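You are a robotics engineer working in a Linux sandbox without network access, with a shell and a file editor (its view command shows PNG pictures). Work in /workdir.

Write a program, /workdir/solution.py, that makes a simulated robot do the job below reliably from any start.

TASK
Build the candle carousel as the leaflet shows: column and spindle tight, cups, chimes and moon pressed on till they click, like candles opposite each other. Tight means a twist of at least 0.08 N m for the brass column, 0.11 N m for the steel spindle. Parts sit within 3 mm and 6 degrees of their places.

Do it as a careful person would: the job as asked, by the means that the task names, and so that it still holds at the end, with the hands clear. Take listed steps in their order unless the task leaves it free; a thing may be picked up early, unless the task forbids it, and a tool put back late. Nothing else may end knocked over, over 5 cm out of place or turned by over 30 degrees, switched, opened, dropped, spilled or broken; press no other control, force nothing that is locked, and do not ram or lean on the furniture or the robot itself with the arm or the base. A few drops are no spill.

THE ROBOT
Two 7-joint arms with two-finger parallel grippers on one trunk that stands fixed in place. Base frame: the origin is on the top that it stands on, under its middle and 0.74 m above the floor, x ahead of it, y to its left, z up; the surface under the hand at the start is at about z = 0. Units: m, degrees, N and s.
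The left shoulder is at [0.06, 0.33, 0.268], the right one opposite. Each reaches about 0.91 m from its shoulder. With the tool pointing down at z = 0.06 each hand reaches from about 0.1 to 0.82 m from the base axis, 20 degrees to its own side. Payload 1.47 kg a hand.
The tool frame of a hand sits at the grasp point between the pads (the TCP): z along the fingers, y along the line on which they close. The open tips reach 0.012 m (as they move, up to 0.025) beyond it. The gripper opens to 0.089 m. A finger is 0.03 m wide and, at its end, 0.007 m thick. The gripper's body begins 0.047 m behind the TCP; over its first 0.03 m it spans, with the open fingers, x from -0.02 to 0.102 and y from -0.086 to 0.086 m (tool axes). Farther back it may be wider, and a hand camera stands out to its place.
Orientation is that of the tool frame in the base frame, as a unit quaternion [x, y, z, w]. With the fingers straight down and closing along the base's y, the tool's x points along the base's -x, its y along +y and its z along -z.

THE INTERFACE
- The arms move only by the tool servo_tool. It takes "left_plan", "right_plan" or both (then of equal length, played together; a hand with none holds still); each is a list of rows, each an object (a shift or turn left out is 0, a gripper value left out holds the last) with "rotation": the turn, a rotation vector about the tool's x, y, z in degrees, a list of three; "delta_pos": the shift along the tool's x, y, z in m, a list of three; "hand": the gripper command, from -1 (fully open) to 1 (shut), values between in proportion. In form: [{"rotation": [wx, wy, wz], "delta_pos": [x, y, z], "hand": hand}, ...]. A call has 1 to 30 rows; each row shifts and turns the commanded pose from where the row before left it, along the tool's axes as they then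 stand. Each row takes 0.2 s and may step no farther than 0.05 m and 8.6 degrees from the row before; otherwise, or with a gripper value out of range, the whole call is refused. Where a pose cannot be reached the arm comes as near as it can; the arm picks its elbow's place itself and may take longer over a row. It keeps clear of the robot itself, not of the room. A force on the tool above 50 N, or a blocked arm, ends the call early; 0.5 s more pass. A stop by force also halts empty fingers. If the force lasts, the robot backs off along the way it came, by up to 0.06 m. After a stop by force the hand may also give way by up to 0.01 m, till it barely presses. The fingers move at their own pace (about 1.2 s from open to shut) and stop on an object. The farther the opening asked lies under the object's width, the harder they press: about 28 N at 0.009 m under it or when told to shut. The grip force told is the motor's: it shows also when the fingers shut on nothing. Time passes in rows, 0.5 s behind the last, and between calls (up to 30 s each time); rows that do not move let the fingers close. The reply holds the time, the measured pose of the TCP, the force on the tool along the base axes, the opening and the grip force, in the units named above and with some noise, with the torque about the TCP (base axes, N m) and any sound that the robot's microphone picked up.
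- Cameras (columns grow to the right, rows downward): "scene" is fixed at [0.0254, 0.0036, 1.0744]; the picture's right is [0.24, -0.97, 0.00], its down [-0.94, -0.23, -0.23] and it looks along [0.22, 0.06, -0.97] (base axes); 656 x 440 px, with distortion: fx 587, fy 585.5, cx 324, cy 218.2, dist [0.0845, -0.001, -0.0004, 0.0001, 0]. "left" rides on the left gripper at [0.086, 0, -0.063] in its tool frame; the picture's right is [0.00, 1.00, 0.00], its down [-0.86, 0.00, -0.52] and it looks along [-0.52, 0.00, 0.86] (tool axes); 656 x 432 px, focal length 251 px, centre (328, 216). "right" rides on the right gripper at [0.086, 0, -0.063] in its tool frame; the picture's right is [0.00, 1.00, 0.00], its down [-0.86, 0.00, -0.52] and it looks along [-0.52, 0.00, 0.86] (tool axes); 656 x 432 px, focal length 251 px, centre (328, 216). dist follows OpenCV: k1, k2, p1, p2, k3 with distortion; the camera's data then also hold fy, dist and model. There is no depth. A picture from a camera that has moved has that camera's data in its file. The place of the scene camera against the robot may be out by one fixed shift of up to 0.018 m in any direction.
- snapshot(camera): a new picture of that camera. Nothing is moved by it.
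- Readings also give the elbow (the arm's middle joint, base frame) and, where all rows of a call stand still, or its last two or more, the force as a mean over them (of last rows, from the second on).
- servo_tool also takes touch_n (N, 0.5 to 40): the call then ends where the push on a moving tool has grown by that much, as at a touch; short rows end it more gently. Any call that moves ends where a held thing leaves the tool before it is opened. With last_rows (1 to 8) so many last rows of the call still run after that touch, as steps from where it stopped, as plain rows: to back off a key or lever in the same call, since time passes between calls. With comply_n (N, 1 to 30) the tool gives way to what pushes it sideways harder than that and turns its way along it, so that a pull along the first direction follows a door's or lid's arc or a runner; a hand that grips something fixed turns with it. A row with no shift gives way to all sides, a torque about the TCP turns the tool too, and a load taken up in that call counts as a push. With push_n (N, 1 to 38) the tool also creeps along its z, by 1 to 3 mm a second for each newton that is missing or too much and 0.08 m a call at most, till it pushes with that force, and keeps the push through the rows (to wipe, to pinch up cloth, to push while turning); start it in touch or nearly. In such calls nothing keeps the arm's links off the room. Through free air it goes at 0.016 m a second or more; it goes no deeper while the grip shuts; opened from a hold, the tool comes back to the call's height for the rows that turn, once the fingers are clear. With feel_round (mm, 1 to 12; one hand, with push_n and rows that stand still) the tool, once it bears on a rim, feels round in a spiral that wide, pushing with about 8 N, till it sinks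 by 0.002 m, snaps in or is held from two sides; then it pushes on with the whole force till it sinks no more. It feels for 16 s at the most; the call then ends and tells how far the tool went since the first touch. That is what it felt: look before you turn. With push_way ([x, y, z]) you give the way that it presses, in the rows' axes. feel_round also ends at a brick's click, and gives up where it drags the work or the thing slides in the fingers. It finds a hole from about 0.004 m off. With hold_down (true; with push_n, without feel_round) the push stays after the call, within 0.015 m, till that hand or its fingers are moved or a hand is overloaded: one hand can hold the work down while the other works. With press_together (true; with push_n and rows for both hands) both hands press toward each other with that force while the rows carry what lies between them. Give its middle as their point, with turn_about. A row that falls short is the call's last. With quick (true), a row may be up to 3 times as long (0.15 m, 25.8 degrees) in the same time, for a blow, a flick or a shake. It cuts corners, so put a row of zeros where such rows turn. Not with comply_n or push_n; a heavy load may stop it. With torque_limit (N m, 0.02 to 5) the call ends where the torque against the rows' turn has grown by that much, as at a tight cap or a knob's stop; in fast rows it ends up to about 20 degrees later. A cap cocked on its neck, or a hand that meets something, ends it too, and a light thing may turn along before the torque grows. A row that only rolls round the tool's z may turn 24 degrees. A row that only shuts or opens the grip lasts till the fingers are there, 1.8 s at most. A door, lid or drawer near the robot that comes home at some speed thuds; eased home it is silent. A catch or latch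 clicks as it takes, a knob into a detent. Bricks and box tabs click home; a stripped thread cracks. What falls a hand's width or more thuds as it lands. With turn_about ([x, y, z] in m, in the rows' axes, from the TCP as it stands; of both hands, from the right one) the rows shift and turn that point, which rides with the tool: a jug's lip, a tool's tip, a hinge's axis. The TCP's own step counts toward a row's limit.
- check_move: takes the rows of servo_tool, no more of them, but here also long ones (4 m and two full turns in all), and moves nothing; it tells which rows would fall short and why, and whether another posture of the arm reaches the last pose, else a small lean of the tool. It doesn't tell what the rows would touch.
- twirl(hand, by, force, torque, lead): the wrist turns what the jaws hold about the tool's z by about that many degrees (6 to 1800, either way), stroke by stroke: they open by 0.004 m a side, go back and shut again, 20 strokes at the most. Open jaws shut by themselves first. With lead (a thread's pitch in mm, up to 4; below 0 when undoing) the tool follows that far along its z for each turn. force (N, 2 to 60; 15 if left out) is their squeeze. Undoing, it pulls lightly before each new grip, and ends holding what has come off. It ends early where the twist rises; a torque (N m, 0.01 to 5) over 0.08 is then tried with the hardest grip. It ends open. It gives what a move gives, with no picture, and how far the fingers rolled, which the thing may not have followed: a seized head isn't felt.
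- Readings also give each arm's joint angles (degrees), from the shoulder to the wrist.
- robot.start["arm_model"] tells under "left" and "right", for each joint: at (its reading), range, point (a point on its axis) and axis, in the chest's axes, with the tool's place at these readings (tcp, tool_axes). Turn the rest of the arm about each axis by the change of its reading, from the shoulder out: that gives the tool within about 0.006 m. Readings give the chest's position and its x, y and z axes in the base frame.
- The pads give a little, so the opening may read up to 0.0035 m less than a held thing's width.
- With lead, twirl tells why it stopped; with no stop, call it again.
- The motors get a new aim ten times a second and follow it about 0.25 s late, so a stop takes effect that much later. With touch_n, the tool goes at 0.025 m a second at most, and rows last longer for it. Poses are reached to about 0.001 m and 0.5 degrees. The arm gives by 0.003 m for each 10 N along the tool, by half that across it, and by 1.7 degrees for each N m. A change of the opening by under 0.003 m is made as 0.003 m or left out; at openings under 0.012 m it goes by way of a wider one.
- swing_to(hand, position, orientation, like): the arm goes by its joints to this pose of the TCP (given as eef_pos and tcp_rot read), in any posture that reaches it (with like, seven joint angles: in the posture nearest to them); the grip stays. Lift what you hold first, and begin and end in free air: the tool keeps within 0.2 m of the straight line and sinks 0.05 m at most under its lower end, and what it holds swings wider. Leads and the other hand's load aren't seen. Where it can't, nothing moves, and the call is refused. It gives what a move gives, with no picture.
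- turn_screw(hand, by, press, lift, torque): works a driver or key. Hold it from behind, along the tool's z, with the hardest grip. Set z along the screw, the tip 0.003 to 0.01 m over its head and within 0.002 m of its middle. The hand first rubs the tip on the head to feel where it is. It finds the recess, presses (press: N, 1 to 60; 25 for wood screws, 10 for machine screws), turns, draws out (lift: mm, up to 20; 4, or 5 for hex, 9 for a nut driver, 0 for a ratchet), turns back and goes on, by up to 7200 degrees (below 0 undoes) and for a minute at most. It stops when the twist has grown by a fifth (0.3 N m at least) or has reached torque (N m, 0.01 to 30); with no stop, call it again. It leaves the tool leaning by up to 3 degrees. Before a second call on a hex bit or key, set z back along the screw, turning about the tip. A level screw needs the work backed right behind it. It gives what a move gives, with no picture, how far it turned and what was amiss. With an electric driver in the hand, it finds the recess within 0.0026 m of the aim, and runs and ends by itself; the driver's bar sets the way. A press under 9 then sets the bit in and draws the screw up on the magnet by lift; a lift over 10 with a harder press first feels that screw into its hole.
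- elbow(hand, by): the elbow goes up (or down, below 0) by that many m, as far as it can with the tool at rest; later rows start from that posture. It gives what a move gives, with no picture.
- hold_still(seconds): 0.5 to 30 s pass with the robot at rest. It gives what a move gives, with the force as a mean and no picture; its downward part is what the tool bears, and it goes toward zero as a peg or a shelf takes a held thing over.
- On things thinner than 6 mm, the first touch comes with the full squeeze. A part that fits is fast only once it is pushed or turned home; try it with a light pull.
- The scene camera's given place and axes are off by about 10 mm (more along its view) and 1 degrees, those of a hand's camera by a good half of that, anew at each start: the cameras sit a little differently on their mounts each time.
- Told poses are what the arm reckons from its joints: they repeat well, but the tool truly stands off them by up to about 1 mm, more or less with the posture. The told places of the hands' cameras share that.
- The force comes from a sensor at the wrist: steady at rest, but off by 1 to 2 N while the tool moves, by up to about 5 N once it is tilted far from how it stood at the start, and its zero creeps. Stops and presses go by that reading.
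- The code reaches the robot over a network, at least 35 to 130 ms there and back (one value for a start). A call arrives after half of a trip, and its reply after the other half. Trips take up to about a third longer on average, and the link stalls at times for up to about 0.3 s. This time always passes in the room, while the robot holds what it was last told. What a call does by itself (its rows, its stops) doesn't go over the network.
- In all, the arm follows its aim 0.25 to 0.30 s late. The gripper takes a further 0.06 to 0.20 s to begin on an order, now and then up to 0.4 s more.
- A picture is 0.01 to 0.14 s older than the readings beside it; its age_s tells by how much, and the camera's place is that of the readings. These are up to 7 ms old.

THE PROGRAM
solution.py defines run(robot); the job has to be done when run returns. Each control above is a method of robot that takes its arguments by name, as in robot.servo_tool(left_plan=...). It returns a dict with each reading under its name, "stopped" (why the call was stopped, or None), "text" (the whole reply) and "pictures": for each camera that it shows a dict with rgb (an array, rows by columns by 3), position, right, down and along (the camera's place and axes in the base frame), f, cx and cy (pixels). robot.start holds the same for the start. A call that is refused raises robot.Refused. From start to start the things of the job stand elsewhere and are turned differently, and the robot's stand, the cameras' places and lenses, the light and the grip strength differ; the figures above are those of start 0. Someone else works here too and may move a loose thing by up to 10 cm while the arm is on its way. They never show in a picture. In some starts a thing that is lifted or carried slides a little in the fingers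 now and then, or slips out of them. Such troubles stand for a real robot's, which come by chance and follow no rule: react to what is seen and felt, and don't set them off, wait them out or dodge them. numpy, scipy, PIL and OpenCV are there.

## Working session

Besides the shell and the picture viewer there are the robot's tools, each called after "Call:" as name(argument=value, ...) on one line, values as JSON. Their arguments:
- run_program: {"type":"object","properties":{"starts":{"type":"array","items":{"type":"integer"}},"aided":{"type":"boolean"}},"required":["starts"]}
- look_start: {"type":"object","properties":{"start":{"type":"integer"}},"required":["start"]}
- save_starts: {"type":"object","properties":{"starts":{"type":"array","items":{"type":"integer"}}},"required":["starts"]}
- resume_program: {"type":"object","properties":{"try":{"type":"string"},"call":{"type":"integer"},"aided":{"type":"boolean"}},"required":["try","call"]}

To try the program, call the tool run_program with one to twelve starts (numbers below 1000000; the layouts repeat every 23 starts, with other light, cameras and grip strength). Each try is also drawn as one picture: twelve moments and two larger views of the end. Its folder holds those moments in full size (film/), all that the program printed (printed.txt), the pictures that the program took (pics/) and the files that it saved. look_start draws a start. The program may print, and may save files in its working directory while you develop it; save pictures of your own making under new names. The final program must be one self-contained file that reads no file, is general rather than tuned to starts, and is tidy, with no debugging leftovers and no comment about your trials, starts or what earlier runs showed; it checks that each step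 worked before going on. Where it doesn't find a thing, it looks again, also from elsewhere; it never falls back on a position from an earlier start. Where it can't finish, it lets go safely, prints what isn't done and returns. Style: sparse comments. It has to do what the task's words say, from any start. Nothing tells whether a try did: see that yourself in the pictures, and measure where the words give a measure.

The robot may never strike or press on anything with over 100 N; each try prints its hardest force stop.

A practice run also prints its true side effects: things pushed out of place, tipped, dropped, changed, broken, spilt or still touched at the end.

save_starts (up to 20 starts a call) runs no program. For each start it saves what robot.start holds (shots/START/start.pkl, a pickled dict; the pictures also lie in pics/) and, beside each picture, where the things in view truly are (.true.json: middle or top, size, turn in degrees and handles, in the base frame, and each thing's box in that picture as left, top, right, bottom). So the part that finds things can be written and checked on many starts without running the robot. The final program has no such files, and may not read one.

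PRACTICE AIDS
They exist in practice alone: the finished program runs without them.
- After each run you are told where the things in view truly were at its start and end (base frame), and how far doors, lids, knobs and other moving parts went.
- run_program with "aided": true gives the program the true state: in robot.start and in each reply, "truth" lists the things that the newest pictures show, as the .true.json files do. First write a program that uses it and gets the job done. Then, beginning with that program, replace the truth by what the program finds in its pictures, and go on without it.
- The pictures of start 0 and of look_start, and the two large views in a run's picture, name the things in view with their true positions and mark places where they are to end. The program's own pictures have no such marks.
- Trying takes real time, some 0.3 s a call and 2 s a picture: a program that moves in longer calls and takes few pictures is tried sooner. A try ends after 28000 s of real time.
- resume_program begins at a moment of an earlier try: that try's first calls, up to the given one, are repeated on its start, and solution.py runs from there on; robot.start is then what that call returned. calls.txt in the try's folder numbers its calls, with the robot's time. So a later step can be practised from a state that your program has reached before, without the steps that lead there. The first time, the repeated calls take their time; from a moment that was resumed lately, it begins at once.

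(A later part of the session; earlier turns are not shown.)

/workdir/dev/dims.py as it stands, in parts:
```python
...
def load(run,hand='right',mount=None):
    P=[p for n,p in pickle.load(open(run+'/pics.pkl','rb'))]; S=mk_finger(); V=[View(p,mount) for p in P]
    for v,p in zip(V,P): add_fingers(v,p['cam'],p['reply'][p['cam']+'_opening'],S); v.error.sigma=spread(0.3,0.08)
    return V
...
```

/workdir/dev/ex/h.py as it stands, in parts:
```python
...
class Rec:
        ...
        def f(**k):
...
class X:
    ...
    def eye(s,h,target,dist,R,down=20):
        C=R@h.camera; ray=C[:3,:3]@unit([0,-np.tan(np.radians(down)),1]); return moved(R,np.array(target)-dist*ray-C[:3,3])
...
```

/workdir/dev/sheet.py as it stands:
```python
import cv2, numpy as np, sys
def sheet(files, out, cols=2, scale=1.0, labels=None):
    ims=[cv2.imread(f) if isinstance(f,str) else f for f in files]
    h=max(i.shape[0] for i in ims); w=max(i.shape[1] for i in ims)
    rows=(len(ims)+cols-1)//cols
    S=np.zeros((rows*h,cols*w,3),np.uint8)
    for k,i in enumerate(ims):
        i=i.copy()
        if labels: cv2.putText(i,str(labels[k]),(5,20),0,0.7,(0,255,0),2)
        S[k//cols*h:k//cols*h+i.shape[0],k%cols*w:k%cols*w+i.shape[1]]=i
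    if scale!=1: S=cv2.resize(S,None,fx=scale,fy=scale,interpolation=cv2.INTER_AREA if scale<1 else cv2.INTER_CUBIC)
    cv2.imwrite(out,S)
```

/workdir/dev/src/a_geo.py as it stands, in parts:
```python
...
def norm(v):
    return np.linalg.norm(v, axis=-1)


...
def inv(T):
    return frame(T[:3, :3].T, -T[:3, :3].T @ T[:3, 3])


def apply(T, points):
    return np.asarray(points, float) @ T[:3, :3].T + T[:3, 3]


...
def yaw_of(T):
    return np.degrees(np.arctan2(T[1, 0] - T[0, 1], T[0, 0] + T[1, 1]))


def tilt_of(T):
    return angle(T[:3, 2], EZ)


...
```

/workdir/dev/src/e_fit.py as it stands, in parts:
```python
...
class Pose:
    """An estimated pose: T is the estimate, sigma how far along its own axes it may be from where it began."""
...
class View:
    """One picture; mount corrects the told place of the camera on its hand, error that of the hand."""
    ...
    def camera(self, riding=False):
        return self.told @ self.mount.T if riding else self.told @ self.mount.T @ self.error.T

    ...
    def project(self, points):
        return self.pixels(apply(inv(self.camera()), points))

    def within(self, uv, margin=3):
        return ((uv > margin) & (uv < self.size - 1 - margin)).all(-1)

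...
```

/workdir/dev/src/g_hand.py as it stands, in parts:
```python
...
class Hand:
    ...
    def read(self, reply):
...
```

View /workdir/dev/v/a.png

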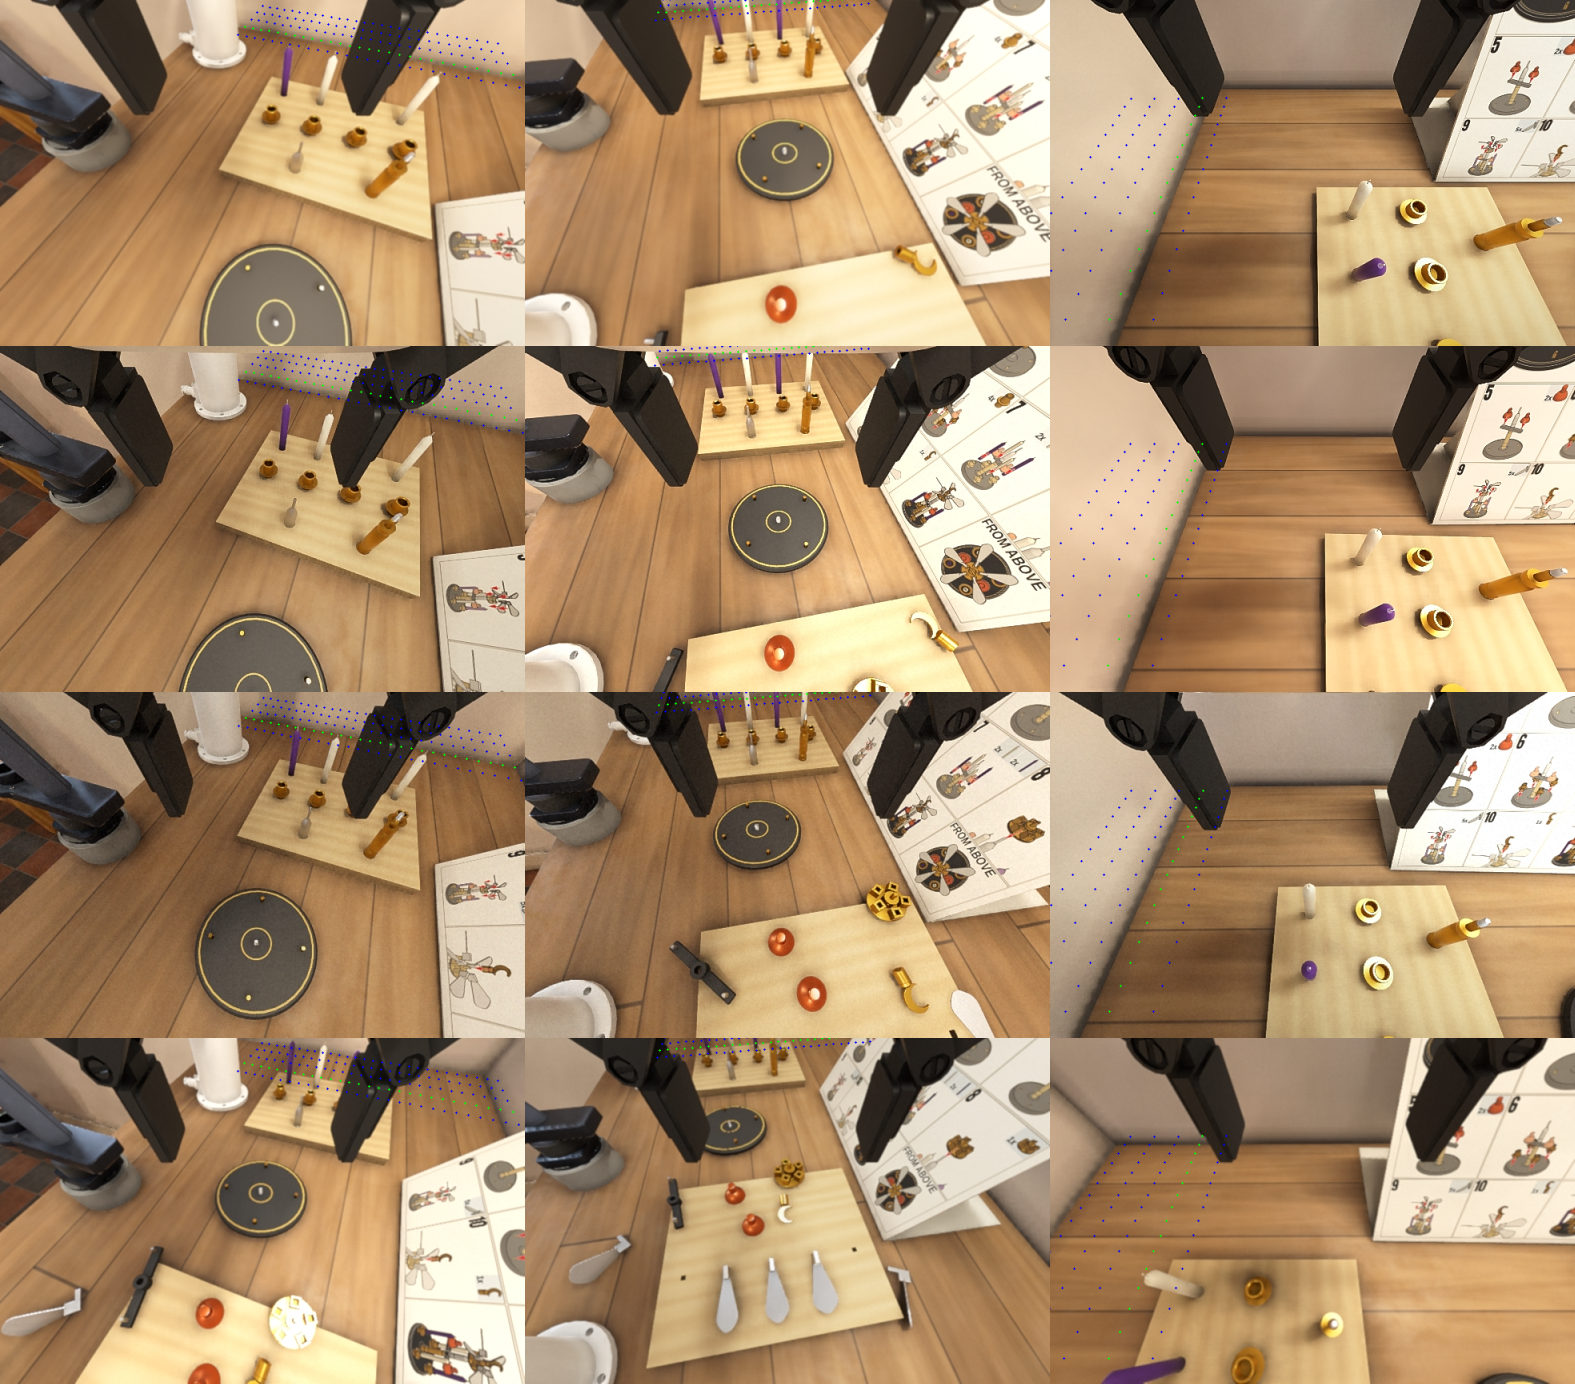

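```bash
cd /workdir
cat > dev/data.py <<'E'
exec(open('/workdir/dev/lib.py').read())
SETS=sorted(int(f.split('start')[1].split('/')[0]) for f in glob.glob('/workdir/runs/02[45]_start*/pics.pkl') if 'start5/' not in f)
def survey(k):
    P=[p for _,p in pickle.load(open(glob.glob('/workdir/runs/02[45]_start%d/pics.pkl'%k)[0],'rb'))]; T={}
    for p in P:
        for t in p['truth']: T[(t['name'],)+tuple(np.round(np.array(t['centre'])/0.004))]=t
    out=[]
    for t in T.values():
        if not any(o['name']==t['name'] and norm(np.array(o['centre'])-t['centre'])<0.01 for o in out): out.append(t)
    return P,out
def pr(T): return '%s yaw %.1f tilt %.1f'%(T[:3,3]*1000,yaw_of(T),tilt_of(T))
E
cat > /tmp/t.py <<'E'
exec(open('/workdir/dev/data.py').read())
import collections
pts=collections.defaultdict(list)
for k in SETS:
    P,T=survey(k); row=[]
    B=np.array([t['centre'] for t in T if 'base' in t['name']][0]); C=np.array(sorted(t['centre'] for t in T if 'cup' in t['name'])[1])
    for p in P:
        v=View(p,Pose(np.eye(4))); c=np.log(v.rgb+8); f=np.dstack([c[...,0]-c[...,1],c[...,2]-c[...,1],c[...,1]])
        def at(X,r=0):
            if apply(inv(v.camera()),X)[2]<0.05 or norm(X-v.camera()[:3,3])>0.4: return None
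            u=v.project(X)
            if not v.within(u,6) or u[1]>215: return None
            u=u.round().astype(int); return f[u[1]-r:u[1]+r+1,u[0]-r:u[0]+r+1].reshape(-1,3)
        for n,X in (('table',B*(1,1,0)-(0.12,0,0)),('board',C*(1,1,0)+(0.035,-0.035,0.018)),('base',B+(0.035,0,0))):
            a=at(X,3)
            if a is not None: pts[n].append(np.median(a,0)); row.append((n,p['cam'],np.median(a,0)))
        for t in T:
            a=at(np.array(t['centre']),2)
            if a is not None: pts[t['name']]+=list(a)
    print(k,len(T),*[np.median([r[2] for r in row if r[:2]==key],0) for key in (('table','right'),('table','left'),('board','left'))])
for n,a in pts.items(): a=np.array(a); print('%-20s'%n,*[np.percentile(a[:,i],[5,25,50,75,95]) for i in range(3)])
E
python3 /tmp/t.py
```

```text
0 16 [ 0.29 -0.4   4.89] [ 0.32 -0.42  4.68] [ 0.17 -0.35  5.27]
1 16 [ 0.29 -0.38  4.85] [ 0.28 -0.4   4.83] [ 0.11 -0.31  5.37]
2 17 [ 0.27 -0.35  4.77] [ 0.3  -0.37  4.95] [ 0.13 -0.26  5.38]
3 16 [ 0.29 -0.39  4.8 ] [ 0.27 -0.36  5.01] [ 0.11 -0.28  5.42]
4 18 [ 0.27 -0.37  4.83] [ 0.29 -0.36  4.95] [ 0.15 -0.3   5.39]
6 16 [ 0.29 -0.37  4.85] [ 0.26 -0.36  5.02] [ 0.1  -0.28  5.44]
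7 17 [ 0.31 -0.51  4.93] [ 0.29 -0.39  4.99] [ 0.13 -0.31  5.44]
10 17 [ 0.32 -0.4   4.76] [ 0.26 -0.37  4.87] [ 0.09 -0.27  5.35]
13 19 [ 0.28 -0.4   5.05] nan [ 0.09 -0.27  5.41]
14 19 [ 0.25 -0.39  5.  ] [ 0.27 -0.37  5.06] [ 0.12 -0.28  5.42]
16 16 [ 0.3  -0.43  4.87] [ 0.27 -0.36  4.96] [ 0.17 -0.33  5.22]
17 17 [ 0.26 -0.36  4.89] [ 0.27 -0.38  5.03] [ 0.11 -0.29  5.38]
19 16 [ 0.26 -0.34  4.96] [ 0.26 -0.33  4.96] [ 0.11 -0.27  5.36]
20 16 [ 0.29 -0.4   4.94] nan [ 0.1  -0.28  5.47]
22 16 [ 0.31 -0.36  5.05] [ 0.27 -0.35  4.91] [ 0.11 -0.27  5.33]
base                 [0.04 0.05 0.07 0.08 0.1 ] [-0.13 -0.1  -0.09 -0.07 -0.05] [4.37 4.52 4.63 4.74 4.86]
carousel base        [0.   0.04 0.06 0.08 0.11] [-0.15 -0.1  -0.08 -0.05 -0.  ] [4.3  4.45 4.61 4.9  5.39]
rotor hub            [0.   0.05 0.22 0.36 0.54] [-1.62 -1.11 -0.96 -0.4  -0.06] [4.1  4.64 5.17 5.48 5.57]
rotor vane           [-0.    0.01  0.03  0.06  0.25] [-0.33 -0.11 -0.05 -0.02  0.  ] [4.49 5.27 5.41 5.51 5.57]
bell bar             [0.03 0.06 0.09 0.13 0.26] [-0.31 -0.15 -0.09 -0.05 -0.02] [2.94 3.89 4.25 4.46 4.87]
table                [0.24 0.26 0.27 0.29 0.31] [-0.42 -0.39 -0.37 -0.36 -0.33] [4.66 4.8  4.92 5.01 5.11]
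board                [0.09 0.1  0.11 0.14 0.19] [-0.36 -0.31 -0.29 -0.27 -0.25] [5.11 5.3  5.37 5.42 5.47]
candle cup           [0.04 0.27 0.39 0.49 0.59] [-1.77 -1.44 -1.12 -0.91 -0.26] [4.02 4.44 4.69 5.04 5.49]
purple spell candle  [0.2  0.41 0.51 0.55 0.61] [-0.35  0.24  0.52  0.63  0.72] [3.82 3.97 4.08 4.28 5.07]
white spell candle   [0.06 0.09 0.12 0.15 0.22] [-0.34 -0.25 -0.21 -0.18 -0.13] [5.   5.15 5.24 5.34 5.49]
brass column         [0.01 0.06 0.46 0.52 0.55] [-1.53 -1.46 -1.2  -0.4  -0.06] [4.56 4.66 4.8  5.46 5.56]
steel spindle        [0.11 0.19 0.21 0.23 0.25] [-0.39 -0.37 -0.35 -0.3  -0.12] [4.79 4.96 5.02 5.06 5.29]
copper chime         [0.08 0.6  0.77 0.96 1.07] [-1.17 -0.9  -0.71 -0.43 -0.11] [3.94 4.13 4.41 4.74 5.43]
numpy/_core/fromnumeric.py:3860: RuntimeWarning: Mean of empty slice.
  return _methods._mean(a, axis=axis, dtype=dtype,
numpy/_core/_methods.py:144: RuntimeWarning: invalid value encountered in scalar divide
  ret = ret.dtype.type(ret / rcount)
```

```bash
cd /workdir && ls && wc -l dev/src/*.py dev/ex/*.py dev/*.py && cat dev/src/a_geo.py dev/src/b_shape.py dev/src/c_parts.py
```

```text
dev
pics
runs
shots
solution.py
start0
  113 dev/src/a_geo.py
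  107 dev/src/b_shape.py
   82 dev/src/c_parts.py
  110 dev/src/d_kin.py
  155 dev/src/e_fit.py
  124 dev/src/f_space.py
  117 dev/src/g_hand.py
   20 dev/ex/e1.py
   17 dev/ex/e2.py
  142 dev/ex/h.py
   13 dev/ba0.py
   52 dev/ba1.py
   13 dev/ba2.py
    4 dev/build.py
   11 dev/data.py
  123 dev/dims.py
   35 dev/exlib.py
   19 dev/lib.py
   12 dev/sheet.py
   10 dev/show.py
   15 dev/t1.py
   23 dev/t2.py
   22 dev/t3.py
   17 dev/t_arm.py
   11 dev/t_kin.py
 1367 total
"""Builds the candle carousel with two arms, guided by the hand cameras."""
import functools
import itertools

import cv2
import numpy as np
from scipy.spatial import ConvexHull, cKDTree
from scipy.spatial.transform import Rotation

MM = 0.001
HANDS = ("left", "right")
OTHER = {"left": "right", "right": "left"}
EX, EY, EZ = np.eye(3)


# ---------------------------------------------------------------- geometry

def unit(v):
    v = np.asarray(v, float)
    return v / np.maximum(np.linalg.norm(v, axis=-1, keepdims=True), 1e-12)


def norm(v):
    return np.linalg.norm(v, axis=-1)


def frame(rot=None, pos=(0, 0, 0)):
    T = np.eye(4)
    if rot is not None:
        T[:3, :3] = rot
    T[:3, 3] = pos
    return T


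def shift(x=0.0, y=0.0, z=0.0):
    return frame(None, (x, y, z))


def turn(axis, degrees):
    return frame(Rotation.from_rotvec(unit(axis) * np.radians(degrees)).as_matrix())


def twist(v):
    return frame(Rotation.from_rotvec(v[3:6]).as_matrix(), v[:3])


def untwist(T):
    return np.r_[T[:3, 3], Rotation.from_matrix(T[:3, :3]).as_rotvec()]


def inv(T):
    return frame(T[:3, :3].T, -T[:3, :3].T @ T[:3, 3])


def apply(T, points):
    return np.asarray(points, float) @ T[:3, :3].T + T[:3, 3]


def moved(T, by):
    return shift(*by) @ T


def angle(a, b):
    return np.degrees(np.arccos(np.clip(np.sum(unit(a) * unit(b), -1), -1, 1)))


def apart(A, B):
    """Distance and angle between two poses."""
    v = untwist(inv(A) @ B)
    return norm(v[:3]), np.degrees(norm(v[3:]))


def yaw_of(T):
    return np.degrees(np.arctan2(T[1, 0] - T[0, 1], T[0, 0] + T[1, 1]))


def tilt_of(T):
    return angle(T[:3, 2], EZ)


def upright(pos, yaw=0.0):
    return moved(turn(EZ, yaw), pos)


def aligning(a, b):
    """The smallest rotation that takes direction a to b."""
    axis = np.cross(a, b)
    if norm(axis) < 1e-9:
        axis = np.cross(a, [0.6, 0.48, 0.64])
    return turn(axis, angle(a, b))


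def between(A, B, s):
    rot = Rotation.from_matrix(A[:3, :3].T @ B[:3, :3]).as_rotvec()
    return frame(A[:3, :3] @ Rotation.from_rotvec(rot * s).as_matrix(), A[:3, 3] + s * (B[:3, 3] - A[:3, 3]))


def steps(A, B, length, degrees):
    distance, turned = apart(A, B)
    n = int(max(1, np.ceil(distance / length - 1e-6), np.ceil(turned / degrees - 1e-6)))
    return [between(A, B, (i + 1) / n) for i in range(n)]


def cross_matrix(w):
    return np.array([[0, -w[2], w[1]], [w[2], 0, -w[0]], [-w[1], w[0], 0]])


DOWN = frame(np.diag([-1.0, 1.0, -1.0]))


def pointing(yaw, lean=0.0, roll=0.0):
    """Tool pointing down with its camera behind it as seen along yaw, leaning forward and sideways."""
    return turn(EZ, yaw) @ turn(EY, -lean) @ turn(EX, roll) @ DOWN


# ---------------------------------------------------------------- shapes (sizes in mm)

def circle(r, z, x=0.0, y=0.0, n=32):
    a = np.arange(n) * 2 * np.pi / n
    return np.c_[x + r * np.cos(a), y + r * np.sin(a), np.full(n, z)]


def lathe(*profile, x=0.0, y=0.0, n=24):
    return np.vstack([circle(r, z, x, y, n) for r, z in profile])


def rod(r, z0, z1, **where):
    return lathe((r, z0), (r, z1), **where)


def block(xs, ys, zs):
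    return np.array(list(itertools.product(xs, ys, zs)), float)


def square(half, z, x=0.0):
    return np.array([(x + half, half, z), (x - half, half, z), (x - half, -half, z), (x + half, -half, z)])


def along(a, b, spacing):
    n = max(1, round(norm(b - a) / spacing))
    return a + (np.arange(n)[:, None] + 0.5) / n * (b - a)


class Solid:
    """A union of convex pieces, each given by its corners."""

    def __init__(self, pieces, spacing=5.0):
        self.pieces = [np.asarray(p) * MM for p in pieces]
        self.hulls = [ConvexHull(p) for p in self.pieces]
        planes = [h.equations[np.unique(h.equations.round(5), axis=0, return_index=True)[1]] for h in self.hulls]
        self.planes, self.first = np.vstack(planes), np.cumsum([0] + [len(p) for p in planes[:-1]])
        self.corners = np.vstack(self.pieces)
        self.middle = (self.corners.min(0) + self.corners.max(0)) / 2
        self.radius = norm(self.corners - self.middle).max()
        skin = np.vstack([self.corners] + [along(a, b, spacing * MM) for a, b, *_ in self.ridges()])
        self.skin = skin[np.unique(np.floor(skin / (spacing * MM)), axis=0, return_index=True)[1]]

    def ridges(self):
        """Ends of each edge, the normals of its two faces, and its piece."""
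        for number, (points, hull) in enumerate(zip(self.pieces, self.hulls)):
            for i, (corners, beside) in enumerate(zip(hull.simplices, hull.neighbors)):
                for k, j in enumerate(beside):
                    n1, n2 = hull.equations[i, :3], hull.equations[j, :3]
                    if j > i and n1 @ n2 < 0.9998:
                        yield points[corners[k - 1]], points[corners[k - 2]], n1, n2, number

    def depth(self, points):
        """How far each point is outside of each piece."""
        return np.maximum.reduceat(points @ self.planes[:, :3].T + self.planes[:, 3], self.first, -1)

    def crossing(self, eye, points):
        """Where the lines from the eye (0) through the points (1) enter the solid; inf where they miss."""
        slope = ((points - eye) @ self.planes[:, :3].T).astype(np.float32)
        room = -(self.planes[:, :3] @ eye + self.planes[:, 3] + 0.1 * MM).astype(np.float32)
        t = room / np.where(np.abs(slope) < 1e-9, np.float32(1e-9), slope)
        enter = np.maximum.reduceat(np.where(slope < 0, t, 0), self.first, 1)
        leave = np.minimum.reduceat(np.where(slope < 0, np.inf, t), self.first, 1)
        return np.where(enter < leave, enter, np.inf).min(1)


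class Shape(Solid):
    """A solid with samples along every edge that can show in a picture.

    marks are (outline, face normal, tone): holes and painted lines, darker (-1) or brighter (+1) inside.
    """

    def __init__(self, pieces, marks=(), tone=0, spacing=1.3):
        super().__init__(pieces, 2.5 * spacing)
        rows = []
        for a, b, n1, n2, number in self.ridges():
            rest = unit(b - a), n1, n2, unit(n1 + n2), (n1 @ n2 < 0.5, tone, number)
            rows += [(p, *rest) for p in along(a, b, spacing * MM)]
        for outline, normal, mark_tone in marks:
            outline, normal = np.asarray(outline) * MM, np.asarray(normal, float)
            for a, b in zip(outline, np.roll(outline, -1, 0)):
                out = unit(np.cross(b - a, normal))
                out *= np.sign(out @ (a - outline.mean(0)))
                rows += [(p, unit(b - a), normal, normal, out, (2, mark_tone, -1)) for p in along(a, b, spacing * MM)]
        rows = np.array(rows)
        mine = np.arange(len(pieces)) == rows[:, 5, 2:3]
        ways = rows[:, 4], rows[:, 2] - 0.9 * rows[:, 3], rows[:, 3] - 0.9 * rows[:, 2]
        buried = np.any([np.where(mine, 1, self.depth(rows[:, 0] + 0.15 * MM * w)).min(1) < 0 for w in ways], 0)
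        rows = rows[np.where(rows[:, 5, 0] == 2, self.depth(rows[:, 0]).min(1) > -0.2 * MM, ~buried)]
        self.at, self.tangent, self.n1, self.n2, self.out = rows[:, :5].transpose(1, 0, 2).copy()
        self.crease, self.tone = rows[:, 5, 0], rows[:, 5, 1]

    def contour(self, eye, most=260):
        """The edge samples seen from the eye, and how surely each shows: 1 on the outer outline."""
        sight = eye - self.at
        f1, f2 = (sight * self.n1).sum(1) > 0, (sight * self.n2).sum(1) > 0
        index = np.flatnonzero((f1 != f2) | (f1 & (self.crease > 0)))
        index = index[np.linspace(0, len(index) - 1, min(len(index), most)).astype(int)]
        hit = self.crossing(eye, self.at[index] + 0.25 * MM * self.out[index] * (self.crease[index, None] < 2))
        index, hit = index[hit > 1], hit[hit > 1]
        rim = (f1 != f2)[index]
        clear = (rim & ((hit - 1) * norm(sight[index]) > 3 * MM)) | (self.crease[index] == 2)
        return index, np.where(rim & np.isinf(hit), 1, np.where(clear, 0.6, 0.2))

    def tones(self, index, trust):
        return self.tone[index] * ((trust == 1) | (self.crease[index] == 2))


# ---------------------------------------------------------------- the parts and the gripper (sizes in mm)

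def base_shape():
    pins = [rod(2.6, 13, 22.6, x=58 * np.cos(a), y=58 * np.sin(a), n=12) for a in np.radians([45, 135, 225, 315])]
    rings = [(circle(r, 14, n=64), EZ, tone) for r, tone in ((72.3, 1), (70, -1), (19.8, 1), (17.5, -1))]
    return Shape([lathe((77.8, 2.5), (77.8, 9.6), (72.5, 14), n=96), rod(2.9, 13, 24.6, n=12), *pins], rings, spacing=2)


def bar_shape():
    pins = [rod(2.4, 6, 17.7, x=x, n=10) for x in (-41, 41)]
    bore = [(circle(4, 13.5, n=16), EZ, 0), (circle(4, 0, n=16), -EZ, 0)]
    return Shape([block((-48.3, 48.3), (-5.6, 5.6), (0, 6.7)), rod(8.8, 0, 13.5), *pins], bore)


def hub_shape():
    turns = [turn(EZ, 72 * k) for k in range(5)]
    sockets = [apply(T, block((12.9, 24.7), (-5.9, 5.9), (5, 19.2))) for T in turns]
    mouths = [(apply(T, square(3.15, 19.2, 18.8)), EZ, -1) for T in turns]
    return Shape([rod(25.9, 3.6, 6.6, n=48), rod(9.1, 0, 21.7), rod(2.5, 20, 33.3, n=12), *sockets], mouths)


def vane_shape():
    outline = ((12.5, 5.2), (54.3, 15.5), (60.6, 14.8), (65.9, 10.3), (71, 3.2))
    blade = [(x, side * half, z) for x, half in outline for side in (-1, 1) for z in (-0.25, 0.25)]
    return Shape([block((-2.7, 2.7), (-2.9, 2.9), (-13.8, 1)), block((-2.7, 13.1), (-2.9, 2.9), (0, 13)),
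                  apply(shift(0, 0, 6.75) @ turn(EX, 28), blade)])


def moon_shape():
    outer, inner = np.radians(np.linspace(52, 310, 13)), np.radians(np.linspace(76.5, 285.5, 13))
    outer = np.c_[2.2 + 13.8 * np.cos(outer), 30.9 + 13.8 * np.sin(outer)]
    inner = np.c_[8.1 + 11.1 * np.cos(inner), 31 + 11.1 * np.sin(inner)]
    crescent = [[(x, y, z) for x, z in (*outer[k:k + 2], *inner[k:k + 2]) for y in (-1.73, 1.73)] for k in range(12)]
    return Shape([rod(6.83, 0, 15.6), *crescent], [(circle(3, 0, n=12), -EZ, 0)])


@functools.cache
def shape_of(kind):
    return {
        "base": base_shape, "bar": bar_shape, "hub": hub_shape, "vane": vane_shape, "moon": moon_shape,
        "column": lambda: Shape([rod(8.9, 0, 75), rod(3.8, 74, 87, n=16), lathe((2.8, 86), (2.8, 98), (1.8, 99), n=16)]),
        "spindle": lambda: Shape([lathe((8, 0), (8, 39.6), (1.9, 52)), rod(1.9, 51, 71, n=12)]),
        "chime": lambda: Shape([lathe((16.6, 0), (16.6, 1), (15.8, 5), (12.9, 10.5), (6.85, 15.9), n=32),
                                lathe((6.15, 14), (6.15, 26.7), (5.15, 27.7))]),
        "cup": lambda: Shape([rod(8.5, 0, 12), rod(15.75, 11, 12.8, n=32), rod(9.9, 12, 27.3)],
                             [(circle(6.5, 27.3, n=24), EZ, 0)]),
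        "candle": lambda: Shape([lathe((6.4, 0), (6.4, 93.7), (2.3, 99.3))], spacing=1.6),
        "finger": lambda: Shape([np.vstack([block((-15.1, 15.1), (0.15, 7), (-37, -1.3)),
                                            block((-13.9, 13.9), (0.15, 7), (-0.1,))]),
                                 block((-7.4, 7.4), (6, 13.7), (-37, -10.5))], tone=-1),
    }[kind]()


def knuckle_angle(opening):
    return np.arccos((opening / 2 - 0.009) / 0.055) - np.arctan2(42.04, 35.46)


def tip_of(opening):
    """How far the finger tips reach beyond the TCP."""
    a = knuckle_angle(opening)
    return 0.012 + 0.03546 * np.sin(a) + 0.04204 * (np.cos(a) - 1)


@functools.cache
def gripper_shape(millimetres):
    """Two pads, two backings, then the links and the body."""
    h, tip = millimetres / 2, tip_of(millimetres * MM) / MM
    knee = apply(turn(EX, np.degrees(knuckle_angle(millimetres * MM))), (0, 45, 18))[1:] + (35, -91)

    def link(half, r, *joints):
        return np.vstack([circle(r, x, y, z, n=8)[:, [2, 0, 1]] for y, z in joints for x in (-half, half)])

    finger = [block((-15.2, 15.2), (h, h + 7), (tip - 40, tip)), block((-7.5, 7.5), (h + 6, h + 14), (tip - 42, tip - 10)),
              link(15, 8, (20, -76), (h + 11, tip - 46)), link(9, 9, (h + 11, tip - 46), (h + 26, tip - 61)),
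              link(9, 9, (35, -91), knee, (h + 26, tip - 61))]
    body = [np.vstack([block((-22, 28), (-44, 44), (-47,)), block((-24, 30), (-53, 53), (-70,)),
                       lathe((38, -100), (38, -150), n=12), block((-24, 24), (-53, 53), (-120,))]),
            block((-58, -30), (-18, 18), (-128, -83)), block((76, 108), (-16, 16), (-104, -68)),
            np.vstack([block((30,), (-14, 14), (-132, -112)), block((95,), (-14, 14), (-108, -88))])]
    return Solid([p * (1, side, 1) for p in finger for side in (1, -1)] + body)
```

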